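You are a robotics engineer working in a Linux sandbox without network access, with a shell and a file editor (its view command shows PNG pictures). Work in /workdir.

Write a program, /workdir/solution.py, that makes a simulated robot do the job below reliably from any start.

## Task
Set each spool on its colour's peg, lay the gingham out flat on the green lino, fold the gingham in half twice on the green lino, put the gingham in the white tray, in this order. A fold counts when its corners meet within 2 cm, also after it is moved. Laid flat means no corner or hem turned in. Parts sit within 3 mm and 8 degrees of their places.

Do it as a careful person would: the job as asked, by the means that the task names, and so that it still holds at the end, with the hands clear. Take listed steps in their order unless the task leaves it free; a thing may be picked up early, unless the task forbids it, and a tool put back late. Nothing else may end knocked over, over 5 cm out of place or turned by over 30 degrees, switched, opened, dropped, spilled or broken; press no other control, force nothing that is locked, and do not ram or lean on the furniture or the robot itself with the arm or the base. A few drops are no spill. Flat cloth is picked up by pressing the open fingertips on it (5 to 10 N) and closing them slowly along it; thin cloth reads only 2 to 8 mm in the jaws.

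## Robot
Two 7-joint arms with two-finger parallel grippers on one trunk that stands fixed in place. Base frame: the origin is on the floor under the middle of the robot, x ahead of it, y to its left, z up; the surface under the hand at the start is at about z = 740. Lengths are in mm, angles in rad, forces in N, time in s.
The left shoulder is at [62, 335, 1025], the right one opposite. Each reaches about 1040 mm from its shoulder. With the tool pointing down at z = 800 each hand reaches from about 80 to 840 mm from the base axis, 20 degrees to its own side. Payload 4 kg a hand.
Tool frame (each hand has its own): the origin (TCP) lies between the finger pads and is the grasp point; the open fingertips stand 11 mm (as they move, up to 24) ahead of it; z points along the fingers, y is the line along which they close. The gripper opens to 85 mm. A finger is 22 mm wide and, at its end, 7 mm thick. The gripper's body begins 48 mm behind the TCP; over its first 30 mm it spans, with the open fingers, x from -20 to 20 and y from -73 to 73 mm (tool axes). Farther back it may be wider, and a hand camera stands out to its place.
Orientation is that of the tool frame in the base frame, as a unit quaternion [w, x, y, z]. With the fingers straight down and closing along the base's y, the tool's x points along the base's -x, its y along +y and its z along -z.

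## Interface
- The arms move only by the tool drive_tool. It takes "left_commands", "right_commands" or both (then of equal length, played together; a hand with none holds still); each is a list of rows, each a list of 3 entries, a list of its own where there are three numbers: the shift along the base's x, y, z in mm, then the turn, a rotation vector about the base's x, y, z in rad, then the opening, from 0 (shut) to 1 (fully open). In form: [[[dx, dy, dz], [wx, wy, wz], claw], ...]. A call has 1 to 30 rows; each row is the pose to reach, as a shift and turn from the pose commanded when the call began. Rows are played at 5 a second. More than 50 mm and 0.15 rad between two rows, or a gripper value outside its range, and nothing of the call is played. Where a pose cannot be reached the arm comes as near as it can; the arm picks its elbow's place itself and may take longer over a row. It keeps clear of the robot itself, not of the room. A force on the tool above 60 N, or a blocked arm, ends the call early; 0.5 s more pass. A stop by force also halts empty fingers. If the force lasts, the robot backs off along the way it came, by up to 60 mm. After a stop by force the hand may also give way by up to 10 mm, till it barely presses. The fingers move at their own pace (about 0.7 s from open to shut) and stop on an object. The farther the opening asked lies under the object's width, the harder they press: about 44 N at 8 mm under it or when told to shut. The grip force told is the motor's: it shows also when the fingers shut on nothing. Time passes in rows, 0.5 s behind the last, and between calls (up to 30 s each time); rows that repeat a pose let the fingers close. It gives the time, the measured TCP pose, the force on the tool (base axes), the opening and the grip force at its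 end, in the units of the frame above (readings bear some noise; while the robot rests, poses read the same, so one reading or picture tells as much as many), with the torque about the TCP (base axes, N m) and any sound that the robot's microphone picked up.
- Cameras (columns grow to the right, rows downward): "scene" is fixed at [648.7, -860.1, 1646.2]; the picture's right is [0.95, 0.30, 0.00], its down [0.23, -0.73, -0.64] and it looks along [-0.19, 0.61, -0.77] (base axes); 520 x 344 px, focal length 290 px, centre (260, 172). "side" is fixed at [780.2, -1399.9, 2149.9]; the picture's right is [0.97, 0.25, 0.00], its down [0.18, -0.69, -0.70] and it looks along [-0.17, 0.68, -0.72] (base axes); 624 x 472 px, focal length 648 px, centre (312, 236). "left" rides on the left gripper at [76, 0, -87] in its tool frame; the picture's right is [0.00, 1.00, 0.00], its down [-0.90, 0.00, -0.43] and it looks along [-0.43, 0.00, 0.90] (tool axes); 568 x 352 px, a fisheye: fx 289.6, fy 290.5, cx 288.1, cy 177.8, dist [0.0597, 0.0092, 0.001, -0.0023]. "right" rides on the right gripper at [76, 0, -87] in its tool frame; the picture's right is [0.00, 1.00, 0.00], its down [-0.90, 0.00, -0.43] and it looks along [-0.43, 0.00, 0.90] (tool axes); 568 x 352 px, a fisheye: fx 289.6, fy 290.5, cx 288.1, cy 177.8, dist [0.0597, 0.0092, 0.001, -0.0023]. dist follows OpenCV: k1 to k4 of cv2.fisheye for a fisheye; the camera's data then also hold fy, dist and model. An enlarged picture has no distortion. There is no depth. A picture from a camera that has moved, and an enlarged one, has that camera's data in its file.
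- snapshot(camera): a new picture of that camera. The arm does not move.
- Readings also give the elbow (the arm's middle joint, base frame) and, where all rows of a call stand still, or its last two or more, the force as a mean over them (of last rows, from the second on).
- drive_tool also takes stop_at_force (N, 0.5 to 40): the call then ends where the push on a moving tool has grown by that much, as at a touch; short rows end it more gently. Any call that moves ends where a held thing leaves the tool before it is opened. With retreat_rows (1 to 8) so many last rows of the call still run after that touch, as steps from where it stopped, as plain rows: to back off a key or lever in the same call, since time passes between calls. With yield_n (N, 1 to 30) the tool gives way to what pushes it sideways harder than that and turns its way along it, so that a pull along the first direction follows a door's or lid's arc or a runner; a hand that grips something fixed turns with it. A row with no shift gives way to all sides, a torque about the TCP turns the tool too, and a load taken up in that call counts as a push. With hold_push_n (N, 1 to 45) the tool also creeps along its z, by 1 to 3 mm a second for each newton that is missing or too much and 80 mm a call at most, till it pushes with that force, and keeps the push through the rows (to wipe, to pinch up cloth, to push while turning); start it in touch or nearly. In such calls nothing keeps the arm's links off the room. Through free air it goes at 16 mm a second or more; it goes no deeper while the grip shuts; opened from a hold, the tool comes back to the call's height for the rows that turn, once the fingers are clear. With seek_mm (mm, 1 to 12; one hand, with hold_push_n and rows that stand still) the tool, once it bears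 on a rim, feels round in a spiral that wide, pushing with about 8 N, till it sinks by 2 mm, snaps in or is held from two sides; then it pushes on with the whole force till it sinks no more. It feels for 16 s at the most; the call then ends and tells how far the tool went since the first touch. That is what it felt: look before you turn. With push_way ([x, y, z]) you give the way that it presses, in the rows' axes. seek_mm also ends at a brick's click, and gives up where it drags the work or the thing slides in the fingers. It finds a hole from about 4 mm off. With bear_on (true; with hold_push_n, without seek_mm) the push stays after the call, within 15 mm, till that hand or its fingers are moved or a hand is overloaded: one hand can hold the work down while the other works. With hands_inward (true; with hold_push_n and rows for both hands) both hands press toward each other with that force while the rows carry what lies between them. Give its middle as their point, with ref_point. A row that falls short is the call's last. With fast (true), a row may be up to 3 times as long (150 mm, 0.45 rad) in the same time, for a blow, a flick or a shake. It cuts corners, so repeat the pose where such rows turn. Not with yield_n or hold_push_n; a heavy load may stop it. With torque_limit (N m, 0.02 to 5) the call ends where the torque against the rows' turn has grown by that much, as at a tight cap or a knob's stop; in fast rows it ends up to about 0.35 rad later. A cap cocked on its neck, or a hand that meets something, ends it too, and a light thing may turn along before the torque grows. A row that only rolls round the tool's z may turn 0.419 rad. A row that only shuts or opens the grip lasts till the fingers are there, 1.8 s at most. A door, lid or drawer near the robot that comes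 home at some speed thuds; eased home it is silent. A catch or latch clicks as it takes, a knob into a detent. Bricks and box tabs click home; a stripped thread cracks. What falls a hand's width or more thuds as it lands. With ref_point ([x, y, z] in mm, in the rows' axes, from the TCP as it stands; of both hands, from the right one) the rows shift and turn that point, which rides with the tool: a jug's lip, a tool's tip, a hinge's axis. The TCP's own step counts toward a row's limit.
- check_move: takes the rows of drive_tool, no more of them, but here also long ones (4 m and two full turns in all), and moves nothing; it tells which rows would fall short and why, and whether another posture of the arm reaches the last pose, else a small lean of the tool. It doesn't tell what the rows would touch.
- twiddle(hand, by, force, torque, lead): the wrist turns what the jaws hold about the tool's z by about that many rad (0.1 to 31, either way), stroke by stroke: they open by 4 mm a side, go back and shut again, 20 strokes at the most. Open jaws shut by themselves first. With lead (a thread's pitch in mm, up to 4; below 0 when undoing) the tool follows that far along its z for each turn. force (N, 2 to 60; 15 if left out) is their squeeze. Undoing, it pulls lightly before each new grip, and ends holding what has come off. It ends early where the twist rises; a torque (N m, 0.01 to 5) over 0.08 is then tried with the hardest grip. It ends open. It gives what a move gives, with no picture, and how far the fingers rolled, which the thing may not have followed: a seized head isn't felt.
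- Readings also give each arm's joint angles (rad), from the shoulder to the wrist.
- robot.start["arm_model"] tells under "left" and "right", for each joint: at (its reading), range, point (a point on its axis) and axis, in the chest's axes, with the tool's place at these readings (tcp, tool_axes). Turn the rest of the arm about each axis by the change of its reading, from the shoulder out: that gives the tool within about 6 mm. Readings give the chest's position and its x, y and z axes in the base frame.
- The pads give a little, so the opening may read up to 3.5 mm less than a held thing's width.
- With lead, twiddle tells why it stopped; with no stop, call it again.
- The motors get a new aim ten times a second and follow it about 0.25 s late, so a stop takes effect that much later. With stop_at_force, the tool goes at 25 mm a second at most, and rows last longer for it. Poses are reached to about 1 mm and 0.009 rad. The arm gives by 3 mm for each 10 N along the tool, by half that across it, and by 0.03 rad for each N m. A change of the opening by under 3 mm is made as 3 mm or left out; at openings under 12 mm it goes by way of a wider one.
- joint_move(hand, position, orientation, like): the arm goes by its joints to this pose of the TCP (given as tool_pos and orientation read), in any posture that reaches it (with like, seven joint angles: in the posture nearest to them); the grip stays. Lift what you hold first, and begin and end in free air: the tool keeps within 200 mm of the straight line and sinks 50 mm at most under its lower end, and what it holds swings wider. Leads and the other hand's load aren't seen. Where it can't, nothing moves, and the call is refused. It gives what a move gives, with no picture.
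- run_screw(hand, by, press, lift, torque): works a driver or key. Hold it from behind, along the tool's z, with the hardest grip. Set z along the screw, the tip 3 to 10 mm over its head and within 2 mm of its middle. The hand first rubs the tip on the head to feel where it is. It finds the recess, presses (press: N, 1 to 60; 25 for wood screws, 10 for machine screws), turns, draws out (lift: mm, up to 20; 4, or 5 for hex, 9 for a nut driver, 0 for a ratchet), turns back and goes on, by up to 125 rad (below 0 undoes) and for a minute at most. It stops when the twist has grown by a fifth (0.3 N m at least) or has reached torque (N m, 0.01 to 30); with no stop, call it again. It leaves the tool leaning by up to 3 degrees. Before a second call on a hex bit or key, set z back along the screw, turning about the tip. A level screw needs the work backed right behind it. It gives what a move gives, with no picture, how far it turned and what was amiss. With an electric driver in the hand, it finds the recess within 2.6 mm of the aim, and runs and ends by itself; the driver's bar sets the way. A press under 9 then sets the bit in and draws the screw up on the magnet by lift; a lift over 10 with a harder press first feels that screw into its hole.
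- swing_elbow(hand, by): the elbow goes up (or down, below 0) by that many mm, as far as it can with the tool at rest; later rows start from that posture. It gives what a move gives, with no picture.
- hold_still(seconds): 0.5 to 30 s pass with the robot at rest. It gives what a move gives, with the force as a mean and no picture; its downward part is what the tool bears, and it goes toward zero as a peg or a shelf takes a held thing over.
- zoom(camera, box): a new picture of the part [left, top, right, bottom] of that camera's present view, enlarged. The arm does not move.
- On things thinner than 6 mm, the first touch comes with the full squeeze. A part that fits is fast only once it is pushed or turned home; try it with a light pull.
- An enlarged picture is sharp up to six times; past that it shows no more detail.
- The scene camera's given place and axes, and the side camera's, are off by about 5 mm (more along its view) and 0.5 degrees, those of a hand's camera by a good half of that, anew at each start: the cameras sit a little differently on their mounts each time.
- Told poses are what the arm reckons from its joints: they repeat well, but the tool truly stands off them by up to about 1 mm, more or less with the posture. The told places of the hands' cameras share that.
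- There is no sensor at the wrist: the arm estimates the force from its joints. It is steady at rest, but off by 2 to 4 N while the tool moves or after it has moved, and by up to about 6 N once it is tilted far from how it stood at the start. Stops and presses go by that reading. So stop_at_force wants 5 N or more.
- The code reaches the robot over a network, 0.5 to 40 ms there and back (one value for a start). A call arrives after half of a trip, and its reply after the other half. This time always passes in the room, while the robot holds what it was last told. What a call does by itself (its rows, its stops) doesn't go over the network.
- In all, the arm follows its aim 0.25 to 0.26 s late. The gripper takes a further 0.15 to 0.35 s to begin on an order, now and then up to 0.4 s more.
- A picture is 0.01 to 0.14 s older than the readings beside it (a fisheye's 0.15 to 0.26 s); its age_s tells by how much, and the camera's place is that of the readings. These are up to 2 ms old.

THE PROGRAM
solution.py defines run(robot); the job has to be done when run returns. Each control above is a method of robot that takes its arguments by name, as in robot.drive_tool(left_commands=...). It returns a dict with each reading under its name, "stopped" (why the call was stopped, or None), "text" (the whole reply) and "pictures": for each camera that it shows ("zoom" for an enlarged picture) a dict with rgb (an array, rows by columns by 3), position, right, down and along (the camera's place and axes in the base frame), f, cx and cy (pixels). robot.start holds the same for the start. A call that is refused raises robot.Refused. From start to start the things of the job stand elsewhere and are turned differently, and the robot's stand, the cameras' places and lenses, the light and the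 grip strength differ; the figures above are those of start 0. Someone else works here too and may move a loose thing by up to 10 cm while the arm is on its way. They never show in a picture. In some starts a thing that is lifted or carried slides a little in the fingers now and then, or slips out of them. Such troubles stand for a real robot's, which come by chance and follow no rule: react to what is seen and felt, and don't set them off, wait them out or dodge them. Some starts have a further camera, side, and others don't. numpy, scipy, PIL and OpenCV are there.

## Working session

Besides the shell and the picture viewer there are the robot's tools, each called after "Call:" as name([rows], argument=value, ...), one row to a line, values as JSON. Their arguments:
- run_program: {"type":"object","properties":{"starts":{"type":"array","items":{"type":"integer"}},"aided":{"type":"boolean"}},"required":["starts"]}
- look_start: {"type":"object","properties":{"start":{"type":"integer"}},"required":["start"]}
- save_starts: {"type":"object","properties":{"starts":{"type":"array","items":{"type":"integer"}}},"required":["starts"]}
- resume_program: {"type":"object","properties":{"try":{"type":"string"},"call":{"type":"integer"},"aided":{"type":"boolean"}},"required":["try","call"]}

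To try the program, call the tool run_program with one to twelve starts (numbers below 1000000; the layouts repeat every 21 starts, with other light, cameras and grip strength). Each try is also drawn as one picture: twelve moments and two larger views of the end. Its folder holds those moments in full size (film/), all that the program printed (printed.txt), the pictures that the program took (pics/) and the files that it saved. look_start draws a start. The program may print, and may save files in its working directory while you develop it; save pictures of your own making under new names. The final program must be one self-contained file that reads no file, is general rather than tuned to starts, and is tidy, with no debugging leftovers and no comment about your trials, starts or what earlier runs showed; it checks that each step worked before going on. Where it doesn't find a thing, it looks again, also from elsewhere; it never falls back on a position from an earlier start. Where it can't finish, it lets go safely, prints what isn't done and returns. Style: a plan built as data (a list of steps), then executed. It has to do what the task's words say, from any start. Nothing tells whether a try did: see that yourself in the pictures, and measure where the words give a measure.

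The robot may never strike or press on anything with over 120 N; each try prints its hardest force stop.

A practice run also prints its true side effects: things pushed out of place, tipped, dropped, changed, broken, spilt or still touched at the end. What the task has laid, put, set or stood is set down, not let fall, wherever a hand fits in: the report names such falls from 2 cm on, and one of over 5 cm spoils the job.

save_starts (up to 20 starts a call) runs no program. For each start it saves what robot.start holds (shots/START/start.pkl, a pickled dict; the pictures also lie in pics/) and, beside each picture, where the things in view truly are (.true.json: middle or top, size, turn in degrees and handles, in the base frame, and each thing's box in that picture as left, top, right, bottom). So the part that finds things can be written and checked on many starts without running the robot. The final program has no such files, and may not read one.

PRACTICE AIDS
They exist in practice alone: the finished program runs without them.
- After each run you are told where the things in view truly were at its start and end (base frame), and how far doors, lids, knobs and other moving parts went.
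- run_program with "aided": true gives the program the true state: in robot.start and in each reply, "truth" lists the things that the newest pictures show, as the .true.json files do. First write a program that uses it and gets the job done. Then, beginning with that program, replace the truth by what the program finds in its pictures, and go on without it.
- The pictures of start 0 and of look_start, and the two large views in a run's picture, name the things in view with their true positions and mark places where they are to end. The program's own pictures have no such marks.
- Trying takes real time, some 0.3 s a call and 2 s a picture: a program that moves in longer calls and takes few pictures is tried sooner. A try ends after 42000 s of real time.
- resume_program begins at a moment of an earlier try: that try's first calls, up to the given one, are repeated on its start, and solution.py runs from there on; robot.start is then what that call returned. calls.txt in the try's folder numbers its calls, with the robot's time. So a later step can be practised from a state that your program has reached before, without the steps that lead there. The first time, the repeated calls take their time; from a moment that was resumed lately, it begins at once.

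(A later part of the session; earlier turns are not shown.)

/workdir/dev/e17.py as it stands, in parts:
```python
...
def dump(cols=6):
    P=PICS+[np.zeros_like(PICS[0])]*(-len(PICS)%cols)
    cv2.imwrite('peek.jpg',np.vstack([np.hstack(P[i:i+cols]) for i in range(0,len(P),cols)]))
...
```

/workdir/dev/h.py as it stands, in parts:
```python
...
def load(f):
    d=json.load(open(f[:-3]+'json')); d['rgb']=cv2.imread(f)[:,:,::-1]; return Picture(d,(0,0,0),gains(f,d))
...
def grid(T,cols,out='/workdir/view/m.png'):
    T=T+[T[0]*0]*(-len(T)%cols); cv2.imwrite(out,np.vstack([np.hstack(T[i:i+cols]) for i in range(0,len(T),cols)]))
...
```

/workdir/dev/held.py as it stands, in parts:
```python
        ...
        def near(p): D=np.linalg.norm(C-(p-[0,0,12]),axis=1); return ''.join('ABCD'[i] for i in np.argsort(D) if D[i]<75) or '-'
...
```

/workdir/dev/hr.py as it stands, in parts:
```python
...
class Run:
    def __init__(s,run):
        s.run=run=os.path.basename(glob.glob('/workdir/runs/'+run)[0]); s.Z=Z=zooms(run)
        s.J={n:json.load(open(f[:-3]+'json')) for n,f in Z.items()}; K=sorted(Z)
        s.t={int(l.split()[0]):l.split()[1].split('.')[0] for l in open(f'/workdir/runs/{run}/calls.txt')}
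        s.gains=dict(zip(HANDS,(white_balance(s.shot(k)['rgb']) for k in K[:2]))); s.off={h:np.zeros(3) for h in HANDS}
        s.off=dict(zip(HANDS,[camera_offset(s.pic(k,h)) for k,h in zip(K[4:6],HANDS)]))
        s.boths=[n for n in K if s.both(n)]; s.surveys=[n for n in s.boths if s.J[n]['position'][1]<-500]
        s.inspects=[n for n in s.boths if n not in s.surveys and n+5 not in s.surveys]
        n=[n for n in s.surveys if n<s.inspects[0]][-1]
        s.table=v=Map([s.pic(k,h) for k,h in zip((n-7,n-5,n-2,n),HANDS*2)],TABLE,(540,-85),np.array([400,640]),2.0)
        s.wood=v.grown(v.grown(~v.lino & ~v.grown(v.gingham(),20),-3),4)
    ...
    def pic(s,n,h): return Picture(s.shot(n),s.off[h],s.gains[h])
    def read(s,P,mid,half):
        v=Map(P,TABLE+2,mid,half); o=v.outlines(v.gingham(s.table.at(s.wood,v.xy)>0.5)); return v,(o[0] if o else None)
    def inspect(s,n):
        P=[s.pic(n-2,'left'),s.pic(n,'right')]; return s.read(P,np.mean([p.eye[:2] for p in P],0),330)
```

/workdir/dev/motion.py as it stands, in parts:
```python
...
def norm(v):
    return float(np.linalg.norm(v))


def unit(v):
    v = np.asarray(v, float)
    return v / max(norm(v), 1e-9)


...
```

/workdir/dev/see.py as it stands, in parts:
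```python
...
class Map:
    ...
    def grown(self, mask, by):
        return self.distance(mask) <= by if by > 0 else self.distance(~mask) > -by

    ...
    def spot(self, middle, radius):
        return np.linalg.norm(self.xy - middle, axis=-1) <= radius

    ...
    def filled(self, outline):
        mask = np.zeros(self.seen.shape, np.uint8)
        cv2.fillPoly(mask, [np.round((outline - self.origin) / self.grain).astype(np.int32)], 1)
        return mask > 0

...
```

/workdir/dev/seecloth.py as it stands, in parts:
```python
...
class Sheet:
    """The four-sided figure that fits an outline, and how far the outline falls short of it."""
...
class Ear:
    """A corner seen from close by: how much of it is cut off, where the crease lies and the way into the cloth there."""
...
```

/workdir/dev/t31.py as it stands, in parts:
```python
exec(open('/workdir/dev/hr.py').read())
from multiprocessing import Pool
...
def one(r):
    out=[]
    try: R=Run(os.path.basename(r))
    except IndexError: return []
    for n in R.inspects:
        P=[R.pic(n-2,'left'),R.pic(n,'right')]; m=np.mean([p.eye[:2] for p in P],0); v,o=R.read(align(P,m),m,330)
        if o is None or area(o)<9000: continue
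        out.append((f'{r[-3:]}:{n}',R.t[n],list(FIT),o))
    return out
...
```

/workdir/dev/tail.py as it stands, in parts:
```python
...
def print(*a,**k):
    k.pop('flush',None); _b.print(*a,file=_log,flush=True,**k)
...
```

View /workdir/view/m.png

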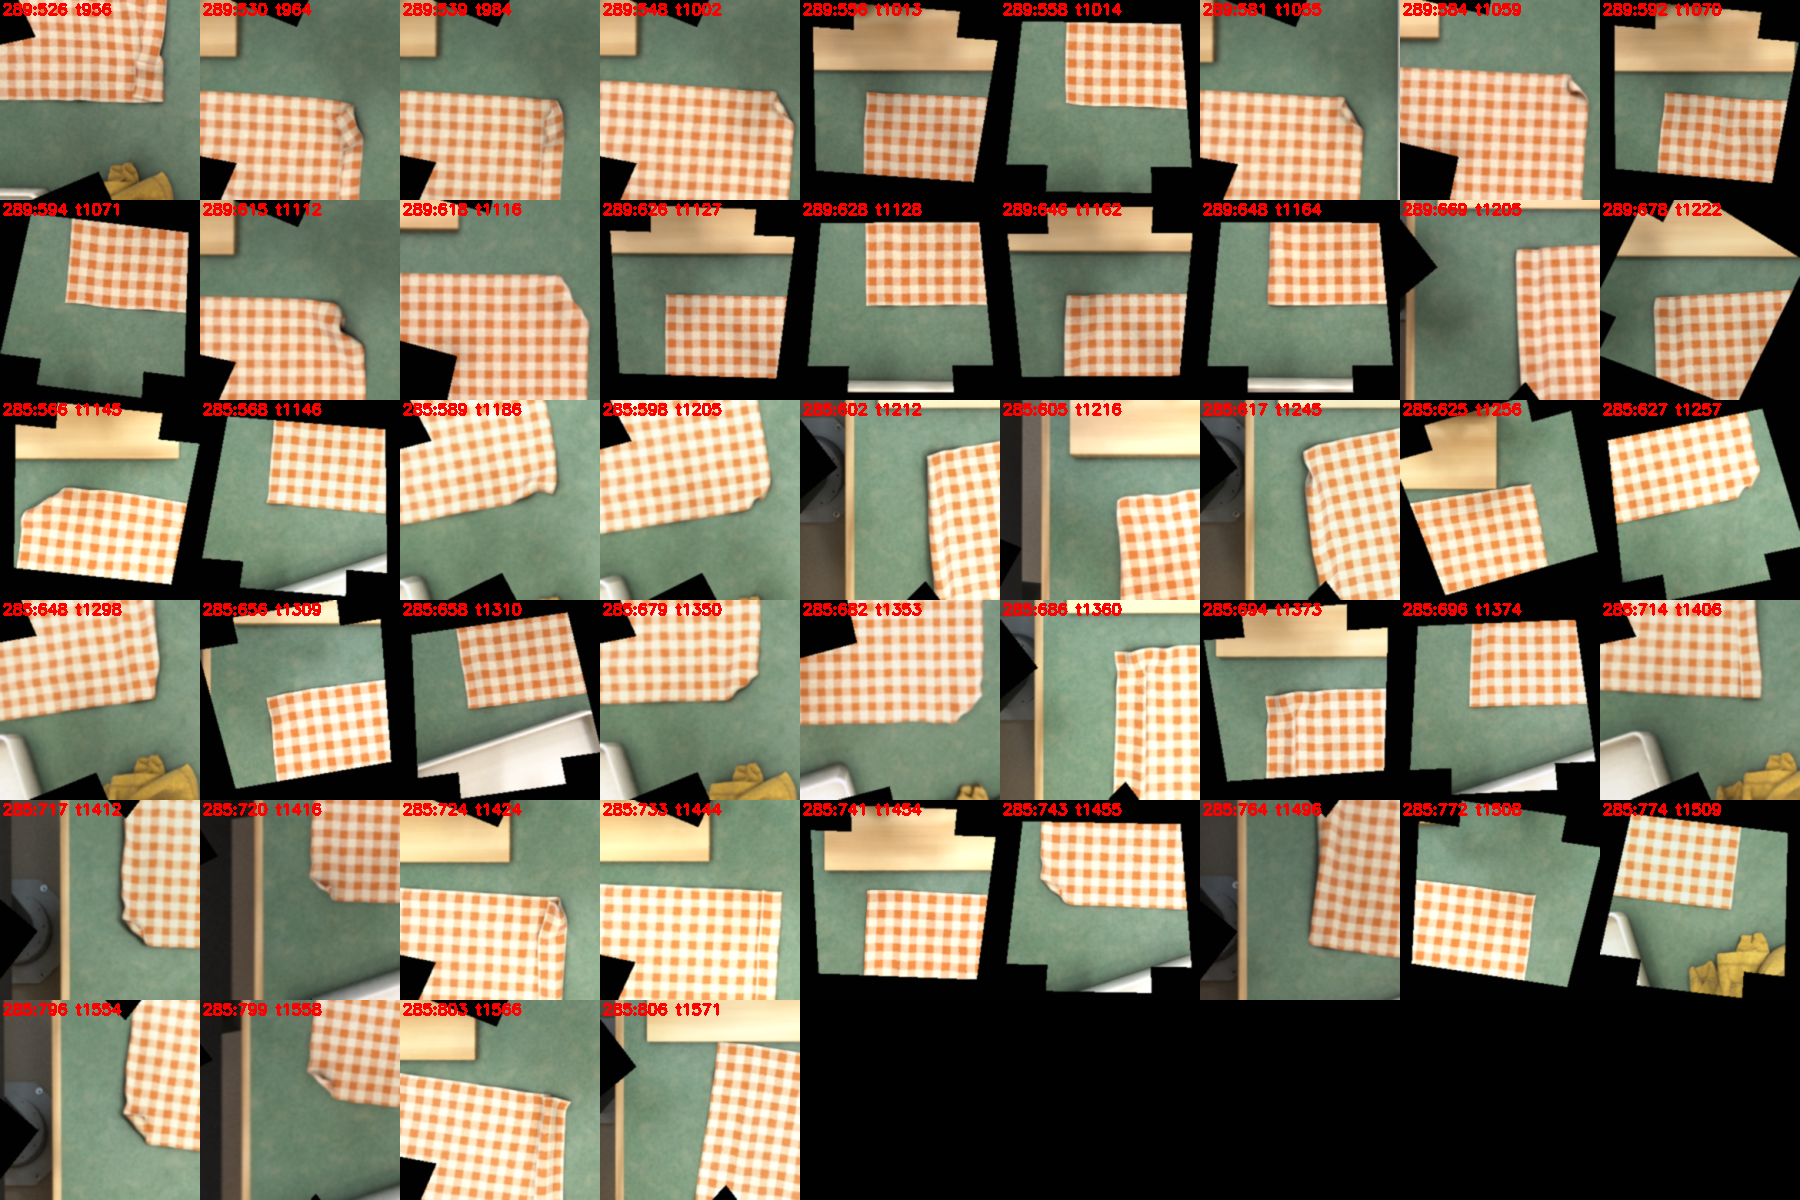

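```bash
cd /workdir && cat > dev/t33.py <<'E'
exec(open('/workdir/dev/hr.py').read())
from multiprocessing import Pool
import pickle
def one(r):
    out=[]
    try: R=Run(os.path.basename(r))
    except IndexError: return []
    z=lambda n:R.J[n]['position'][2]
    for n in sorted(R.Z):
        if n>R.inspects[0] and n-3 in R.J and all(1000<z(k)<1100 for k in (n,n-3)):
            k=max(k for k in R.inspects if k<n); S=Sheet(R.inspect(k)[1]); a=np.mean([R.J[q]['position'][:2] for q in (n,n-3)],0)
            i=np.argmin(np.linalg.norm(S.corners-a,axis=1)); c,ah,_,be=np.roll(S.corners,-i,0); ways=[unit(ah-c),unit(be-c)]; d=unit(sum(ways))
            h='left' if c[1]>S.middle[1] else 'right'; V=[R.read([R.pic(q,h)],c+70*d,115) for q in (n-3,n)]
            if all(o is not None for v,o in V): out.append((f'{r[-3:]}:{n}',[(v,o,Ear(o,c,ways),(np.array(R.J[q]['position'][:2])-c)@d/(z(q)-740)) for (v,o),q in zip(V,(n-3,n))]))
    return out
f='/workdir/dev/ears.pkl'
if not os.path.exists(f):
    with Pool(6) as p: D=sum(p.map(one,sorted(glob.glob('/workdir/runs/24[569]_*')),1),[])
    pickle.dump(D,open(f,'wb'))
I=[]
for tag,P in pickle.load(open(f,'rb')):
    s=tag
    for v,o,e,sl in P:
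        inside=v.grown(v.filled(o),-2.5); red=v.rgb[...,0]; near=inside&v.spot(e.xy,22)
        dark=np.percentile(red[near],2)/np.median(red[inside&v.spot(e.xy,60)]) if near.sum()>9 else 9
        s+=' | sl %.2f cut %.0f dark %.2f'%(sl,e.cut,dark)
        c=np.round(P[0][2].xy-v.origin).astype(int); im=cv2.getRectSubPix(v.rgb.clip(0,255).astype(np.uint8),(84,84),(float(c[0]),float(c[1])))[::-1,:,::-1]
        im=cv2.resize(im,(150,150)); cv2.putText(im,tag,(2,12),0,0.45,(0,0,255),1); I.append(im)
    print(s,'ratio %.2f'%(P[1][2].cut/P[0][2].cut))
grid(I,12)
E
time python3 dev/t33.py
```

```text
232:278 | sl 0.89 cut 12 dark 0.79 | sl -0.20 cut 4 dark 0.78 ratio 0.33
232:285 | sl -0.20 cut 2 dark 0.88 | sl 0.85 cut 84 dark 0.97 ratio 44.20
236:308 | sl -0.20 cut 23 dark 0.61 | sl 0.72 cut 22 dark 0.83 ratio 0.93
236:416 | sl -0.20 cut 21 dark 0.84 | sl 0.72 cut 7 dark 0.74 ratio 0.34
236:565 | sl -0.20 cut 2 dark 0.46 | sl 0.66 cut 32 dark 0.41 ratio 16.93
236:612 | sl 0.69 cut 32 dark 0.89 | sl -0.20 cut 4 dark 0.68 ratio 0.12
236:619 | sl 0.90 cut 135 dark 0.93 | sl -0.20 cut 4 dark 0.86 ratio 0.03
236:843 | sl 0.81 cut 111 dark 0.91 | sl -0.20 cut 3 dark 0.89 ratio 0.03
236:877 | sl -0.20 cut 6 dark 0.75 | sl 0.80 cut 100 dark 0.90 ratio 16.02
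236:911 | sl 0.66 cut 26 dark 0.88 | sl -0.20 cut 4 dark 0.73 ratio 0.14
236:918 | sl -0.20 cut 0 dark 0.84 | sl 0.84 cut 178 dark 0.92 ratio 450.70
239:247 | sl 0.77 cut 47 dark 0.98 | sl -0.20 cut 1 dark 0.88 ratio 0.03
242:356 | sl 0.66 cut 36 dark 0.88 | sl -0.20 cut 6 dark 0.89 ratio 0.18
242:363 | sl -0.20 cut 3 dark 0.75 | sl 0.81 cut 175 dark 0.98 ratio 49.99
243:297 | sl -0.20 cut 4 dark 0.84 | sl 0.81 cut 66 dark 0.93 ratio 16.30
243:304 | sl 0.83 cut 76 dark 0.92 | sl -0.20 cut 2 dark 0.84 ratio 0.02
244:305 | sl 0.75 cut 44 dark 0.92 | sl -0.20 cut 2 dark 0.83 ratio 0.04
244:312 | sl 0.88 cut 90 dark 0.95 | sl -0.20 cut 1 dark 0.89 ratio 0.01
245:335 | sl 0.86 cut 84 dark 0.95 | sl -0.20 cut 2 dark 0.80 ratio 0.03
245:342 | sl -0.20 cut 1 dark 0.89 | sl 0.89 cut 89 dark 0.94 ratio 104.12
245:599 | sl -0.20 cut 2 dark 0.78 | sl 0.79 cut 61 dark 0.96 ratio 36.19
245:606 | sl -0.20 cut 3 dark 0.81 | sl 0.82 cut 74 dark 0.95 ratio 28.41
246:238 | sl 0.71 cut 10 dark 0.82 | sl -0.20 cut 11 dark 0.86 ratio 1.06
246:258 | sl 0.72 cut 131 dark 9.00 | sl -0.20 cut 51 dark 0.94 ratio 0.39
246:294 | sl 0.76 cut 19 dark 0.75 | sl -0.20 cut 5 dark 0.78 ratio 0.24
246:330 | sl 0.77 cut 30 dark 0.95 | sl -0.20 cut 11 dark 0.80 ratio 0.35
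246:403 | sl 0.75 cut 32 dark 0.92 | sl -0.20 cut 8 dark 0.77 ratio 0.25
246:439 | sl 0.75 cut 14 dark 0.67 | sl -0.20 cut 11 dark 0.75 ratio 0.80
246:459 | sl 0.75 cut 22 dark 0.67 | sl -0.20 cut 14 dark 0.88 ratio 0.66
246:495 | sl 0.75 cut 25 dark 0.56 | sl -0.20 cut 14 dark 0.76 ratio 0.58
246:515 | sl 0.75 cut 31 dark 0.73 | sl -0.20 cut 14 dark 0.75 ratio 0.46
246:535 | sl 0.75 cut 25 dark 0.67 | sl -0.20 cut 14 dark 0.70 ratio 0.55
246:555 | sl 0.76 cut 25 dark 0.67 | sl -0.20 cut 13 dark 0.77 ratio 0.53
246:575 | sl 0.76 cut 21 dark 0.62 | sl -0.20 cut 10 dark 0.77 ratio 0.50
246:595 | sl 0.75 cut 19 dark 0.65 | sl -0.20 cut 10 dark 0.79 ratio 0.53
246:615 | sl 0.75 cut 23 dark 0.68 | sl -0.20 cut 11 dark 0.79 ratio 0.49
246:635 | sl 0.75 cut 30 dark 0.64 | sl -0.20 cut 17 dark 0.78 ratio 0.56
246:655 | sl 0.76 cut 28 dark 0.61 | sl -0.20 cut 17 dark 0.76 ratio 0.60
246:675 | sl 0.75 cut 31 dark 0.63 | sl -0.20 cut 16 dark 0.78 ratio 0.50
246:695 | sl 0.76 cut 28 dark 0.56 | sl -0.20 cut 14 dark 0.78 ratio 0.52
246:715 | sl 0.76 cut 31 dark 0.57 | sl -0.20 cut 17 dark 0.78 ratio 0.56
246:733 | sl 0.76 cut 30 dark 0.59 | sl -0.20 cut 16 dark 0.81 ratio 0.53
246:753 | sl 0.76 cut 32 dark 0.61 | sl -0.20 cut 17 dark 0.77 ratio 0.54
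246:756 | sl -0.20 cut 17 dark 0.77 | sl 0.72 cut 20 dark 0.52 ratio 1.18
246:801 | sl 0.78 cut 17 dark 0.68 | sl -0.20 cut 30 dark 0.42 ratio 1.73
246:804 | sl -0.20 cut 30 dark 0.42 | sl 0.72 cut 24 dark 0.43 ratio 0.80
246:824 | sl 0.66 cut 15 dark 0.55 | sl -0.20 cut 21 dark 0.21 ratio 1.41
246:827 | sl -0.20 cut 21 dark 0.21 | sl 0.72 cut 14 dark 0.69 ratio 0.65
246:870 | sl -0.20 cut 36 dark 0.82 | sl 0.72 cut 30 dark 0.85 ratio 0.85
246:882 | sl 0.76 cut 91 dark 0.97 | sl -0.20 cut 9 dark 0.43 ratio 0.09
246:902 | sl -0.20 cut 28 dark 0.86 | sl 0.71 cut 33 dark 0.82 ratio 1.15
246:905 | sl 0.85 cut 64 dark 9.00 | sl -0.20 cut 25 dark 0.83 ratio 0.40
246:908 | sl -0.20 cut 25 dark 0.83 | sl 0.72 cut 26 dark 0.48 ratio 1.04
246:928 | sl -0.20 cut 28 dark 0.86 | sl 0.72 cut 32 dark 0.80 ratio 1.11
246:931 | sl 0.84 cut 164 dark 9.00 | sl -0.20 cut 2 dark 0.40 ratio 0.01
246:1058 | sl 0.81 cut 68 dark 0.93 | sl -0.20 cut 6 dark 0.87 ratio 0.09
248:391 | sl -0.20 cut 6 dark 0.84 | sl 0.72 cut 38 dark 0.94 ratio 6.11
248:398 | sl 0.91 cut 127 dark 9.00 | sl -0.20 cut 4 dark 0.79 ratio 0.03
248:436 | sl 0.86 cut 93 dark 9.00 | sl -0.21 cut 3 dark 0.78 ratio 0.04
250:361 | sl -0.20 cut 3 dark 0.76 | sl 0.83 cut 5 dark 0.72 ratio 1.84
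250:368 | sl -0.20 cut 3 dark 0.89 | sl 0.79 cut 49 dark 0.95 ratio 19.23
251:362 | sl 0.80 cut 61 dark 0.97 | sl -0.20 cut 6 dark 0.95 ratio 0.09
251:369 | sl -0.20 cut 2 dark 0.84 | sl 0.90 cut 87 dark 0.97 ratio 56.66
252:298 | sl -0.20 cut 17 dark 0.54 | sl 0.72 cut 9 dark 0.85 ratio 0.51
252:347 | sl 0.75 cut 45 dark 0.87 | sl -0.20 cut 7 dark 0.80 ratio 0.15
254:276 | sl 0.80 cut 78 dark 0.98 | sl -0.20 cut 3 dark 0.90 ratio 0.04
254:283 | sl -0.21 cut 1 dark 0.93 | sl 0.81 cut 52 dark 0.98 ratio 63.82
254:369 | sl -0.21 cut 2 dark 0.95 | sl 0.82 cut 82 dark 0.97 ratio 35.87
254:376 | sl -0.21 cut 1 dark 0.95 | sl 0.83 cut 73 dark 0.95 ratio 67.94
254:410 | sl -0.21 cut 3 dark 0.88 | sl 0.81 cut 79 dark 1.00 ratio 30.27
254:419 | sl -0.21 cut 1 dark 0.96 | sl 0.81 cut 71 dark 0.97 ratio 60.13
255:346 | sl -0.21 cut 5 dark 0.80 | sl 0.74 cut 63 dark 0.97 ratio 12.48
255:362 | sl 0.89 cut 60 dark 9.00 | sl -0.20 cut 4 dark 0.89 ratio 0.06
255:572 | sl -0.21 cut 5 dark 0.86 | sl 0.69 cut 41 dark 0.92 ratio 7.94
255:579 | sl 0.85 cut 43 dark 9.00 | sl -0.20 cut 2 dark 0.86 ratio 0.05
256:317 | sl 0.82 cut 71 dark 0.92 | sl -0.19 cut 3 dark 0.70 ratio 0.05
256:324 | sl 0.89 cut 87 dark 0.94 | sl -0.20 cut 1 dark 0.86 ratio 0.01
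258:289 | sl 0.80 cut 64 dark 0.93 | sl -0.21 cut 2 dark 0.78 ratio 0.03
258:296 | sl 0.88 cut 23 dark 9.00 | sl -0.20 cut 1 dark 0.81 ratio 0.05
258:482 | sl 0.74 cut 47 dark 0.92 | sl -0.21 cut 1 dark 0.81 ratio 0.02
258:489 | sl 0.83 cut 8 dark 0.95 | sl -0.20 cut 1 dark 0.85 ratio 0.12
259:298 | sl -0.20 cut 4 dark 0.79 | sl 0.76 cut 53 dark 0.92 ratio 13.67
259:305 | sl 0.90 cut 62 dark 9.00 | sl -0.20 cut 2 dark 0.96 ratio 0.04
260:471 | sl -0.20 cut 2 dark 0.82 | sl 0.76 cut 47 dark 0.94 ratio 20.40
260:480 | sl -0.20 cut 5 dark 0.92 | sl 0.86 cut 80 dark 0.97 ratio 17.62
261:260 | sl -0.20 cut 1 dark 0.78 | sl 0.76 cut 48 dark 0.92 ratio 39.09
261:462 | sl -0.20 cut 26 dark 0.81 | sl 0.73 cut 21 dark 0.73 ratio 0.81
261:465 | sl 0.80 cut 44 dark 9.00 | sl -0.20 cut 2 dark 0.91 ratio 0.05
261:501 | sl -0.20 cut 6 dark 0.85 | sl 0.81 cut 65 dark 0.91 ratio 10.22
261:508 | sl 0.90 cut 9 dark 0.71 | sl -0.20 cut 3 dark 0.95 ratio 0.27
262:370 | sl 0.85 cut 76 dark 9.00 | sl -0.21 cut 5 dark 0.80 ratio 0.07
262:377 | sl 0.86 cut 96 dark 0.95 | sl -0.20 cut -0 dark 0.87 ratio -0.00
264:352 | sl 0.84 cut 77 dark 0.96 | sl -0.20 cut 2 dark 0.81 ratio 0.03
264:359 | sl -0.21 cut 0 dark 0.81 | sl 0.79 cut 47 dark 0.92 ratio 199.79
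266:301 | sl -0.20 cut 2 dark 0.73 | sl 0.84 cut 80 dark 0.90 ratio 51.51
266:310 | sl -0.21 cut 2 dark 0.88 | sl 0.81 cut 70 dark 0.95 ratio 41.71
284:421 | sl -0.20 cut 20 dark 0.81 | sl 0.72 cut 24 dark 0.89 ratio 1.18
284:452 | sl -0.20 cut 3 dark 0.65 | sl 0.77 cut 102 dark 0.89 ratio 38.43
284:455 | sl -0.19 cut 21 dark 0.60 | sl 0.72 cut 20 dark 0.60 ratio 0.94
284:489 | sl -0.19 cut 21 dark 0.58 | sl 0.72 cut 10 dark 0.64 ratio 0.50
284:501 | sl -0.20 cut 4 dark 0.87 | sl 0.83 cut 171 dark 0.90 ratio 38.55
285:605 | sl -0.18 cut 18 dark 0.80 | sl 0.72 cut -2 dark 0.93 ratio -0.09
285:682 | sl -0.20 cut 25 dark 0.65 | sl 0.72 cut 23 dark 0.84 ratio 0.92
285:717 | sl 0.83 cut 24 dark 9.00 | sl -0.19 cut 24 dark 0.62 ratio 1.00
285:720 | sl -0.19 cut 24 dark 0.62 | sl 0.71 cut 24 dark 0.63 ratio 1.03
285:799 | sl -0.20 cut 25 dark 0.61 | sl 0.71 cut 28 dark 0.57 ratio 1.13
285:806 | sl -0.20 cut 3 dark 0.74 | sl 0.72 cut 32 dark 0.44 ratio 11.43
285:826 | sl -0.20 cut 25 dark 0.59 | sl 0.71 cut 28 dark 0.57 ratio 1.14
285:833 | sl -0.20 cut 4 dark 0.83 | sl 0.71 cut 131 dark 0.97 ratio 37.48
286:423 | sl -0.11 cut 18 dark 0.80 | sl 0.72 cut 13 dark 0.80 ratio 0.72
286:432 | sl -0.19 cut 33 dark 0.70 | sl 0.72 cut 36 dark 0.91 ratio 1.08
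286:491 | sl 0.74 cut 14 dark 0.76 | sl -0.20 cut 9 dark 0.85 ratio 0.64
286:511 | sl 0.73 cut 13 dark 0.66 | sl -0.20 cut 14 dark 0.53 ratio 1.10
286:583 | sl 0.74 cut 7 dark 0.59 | sl -0.20 cut 8 dark 0.68 ratio 1.17
286:840 | sl -0.10 cut 18 dark 0.49 | sl 0.72 cut 19 dark 0.70 ratio 1.07
286:881 | sl 0.81 cut 3 dark 0.82 | sl -0.20 cut 5 dark 0.85 ratio 1.81
286:915 | sl -0.20 cut 6 dark 0.72 | sl 0.69 cut 39 dark 0.92 ratio 6.87
286:922 | sl -0.20 cut 1 dark 0.84 | sl 0.84 cut 78 dark 0.94 ratio 55.37
288:338 | sl 0.74 cut 46 dark 0.92 | sl -0.21 cut 3 dark 0.76 ratio 0.07
289:329 | sl 0.82 cut 80 dark 0.91 | sl -0.20 cut 6 dark 0.71 ratio 0.07
289:336 | sl -0.20 cut 2 dark 0.87 | sl 0.80 cut 52 dark 0.93 ratio 29.13
289:584 | sl -0.20 cut 24 dark 0.57 | sl 0.72 cut 22 dark 0.43 ratio 0.92
289:618 | sl -0.20 cut 27 dark 0.48 | sl 0.71 cut 33 dark 0.86 ratio 1.22
289:751 | sl -0.16 cut 19 dark 0.69 | sl 0.72 cut 19 dark 0.55 ratio 0.98
289:786 | sl -0.17 cut 18 dark 0.71 | sl 0.72 cut 16 dark 0.54 ratio 0.86
289:830 | sl -0.20 cut 17 dark 0.63 | sl 0.72 cut 14 dark 0.80 ratio 0.83
290:422 | sl -0.20 cut 8 dark 0.88 | sl 0.67 cut 39 dark 0.91 ratio 4.94
290:429 | sl 0.85 cut 92 dark 9.00 | sl -0.20 cut 3 dark 0.87 ratio 0.03
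291:434 | sl -0.19 cut 22 dark 0.50 | sl 0.73 cut 13 dark 0.60 ratio 0.59
292:305 | sl 0.85 cut 79 dark 0.93 | sl -0.20 cut 4 dark 0.82 ratio 0.05
293:588 | sl 0.89 cut 12 dark 0.94 | sl -0.21 cut 13 dark 0.92 ratio 1.09
293:632 | sl -0.20 cut 2 dark 0.78 | sl 0.81 cut 84 dark 0.99 ratio 38.06
293:639 | sl 0.90 cut 16 dark 1.00 | sl -0.20 cut 4 dark 0.91 ratio 0.26
293:843 | sl -0.20 cut 27 dark 0.79 | sl 0.71 cut 31 dark 0.97 ratio 1.12
294:371 | sl 0.76 cut 50 dark 0.91 | sl -0.20 cut 3 dark 0.82 ratio 0.06
294:378 | sl -0.20 cut 2 dark 0.80 | sl 0.85 cut 76 dark 0.94 ratio 41.36
295:312 | sl -0.20 cut 4 dark 0.81 | sl 0.83 cut 48 dark 0.94 ratio 10.93
295:321 | sl -0.19 cut 4 dark 0.90 | sl 0.79 cut 73 dark 0.97 ratio 16.33
real	0m32.862s
user	0m56.279s
sys	0m5.106s
```

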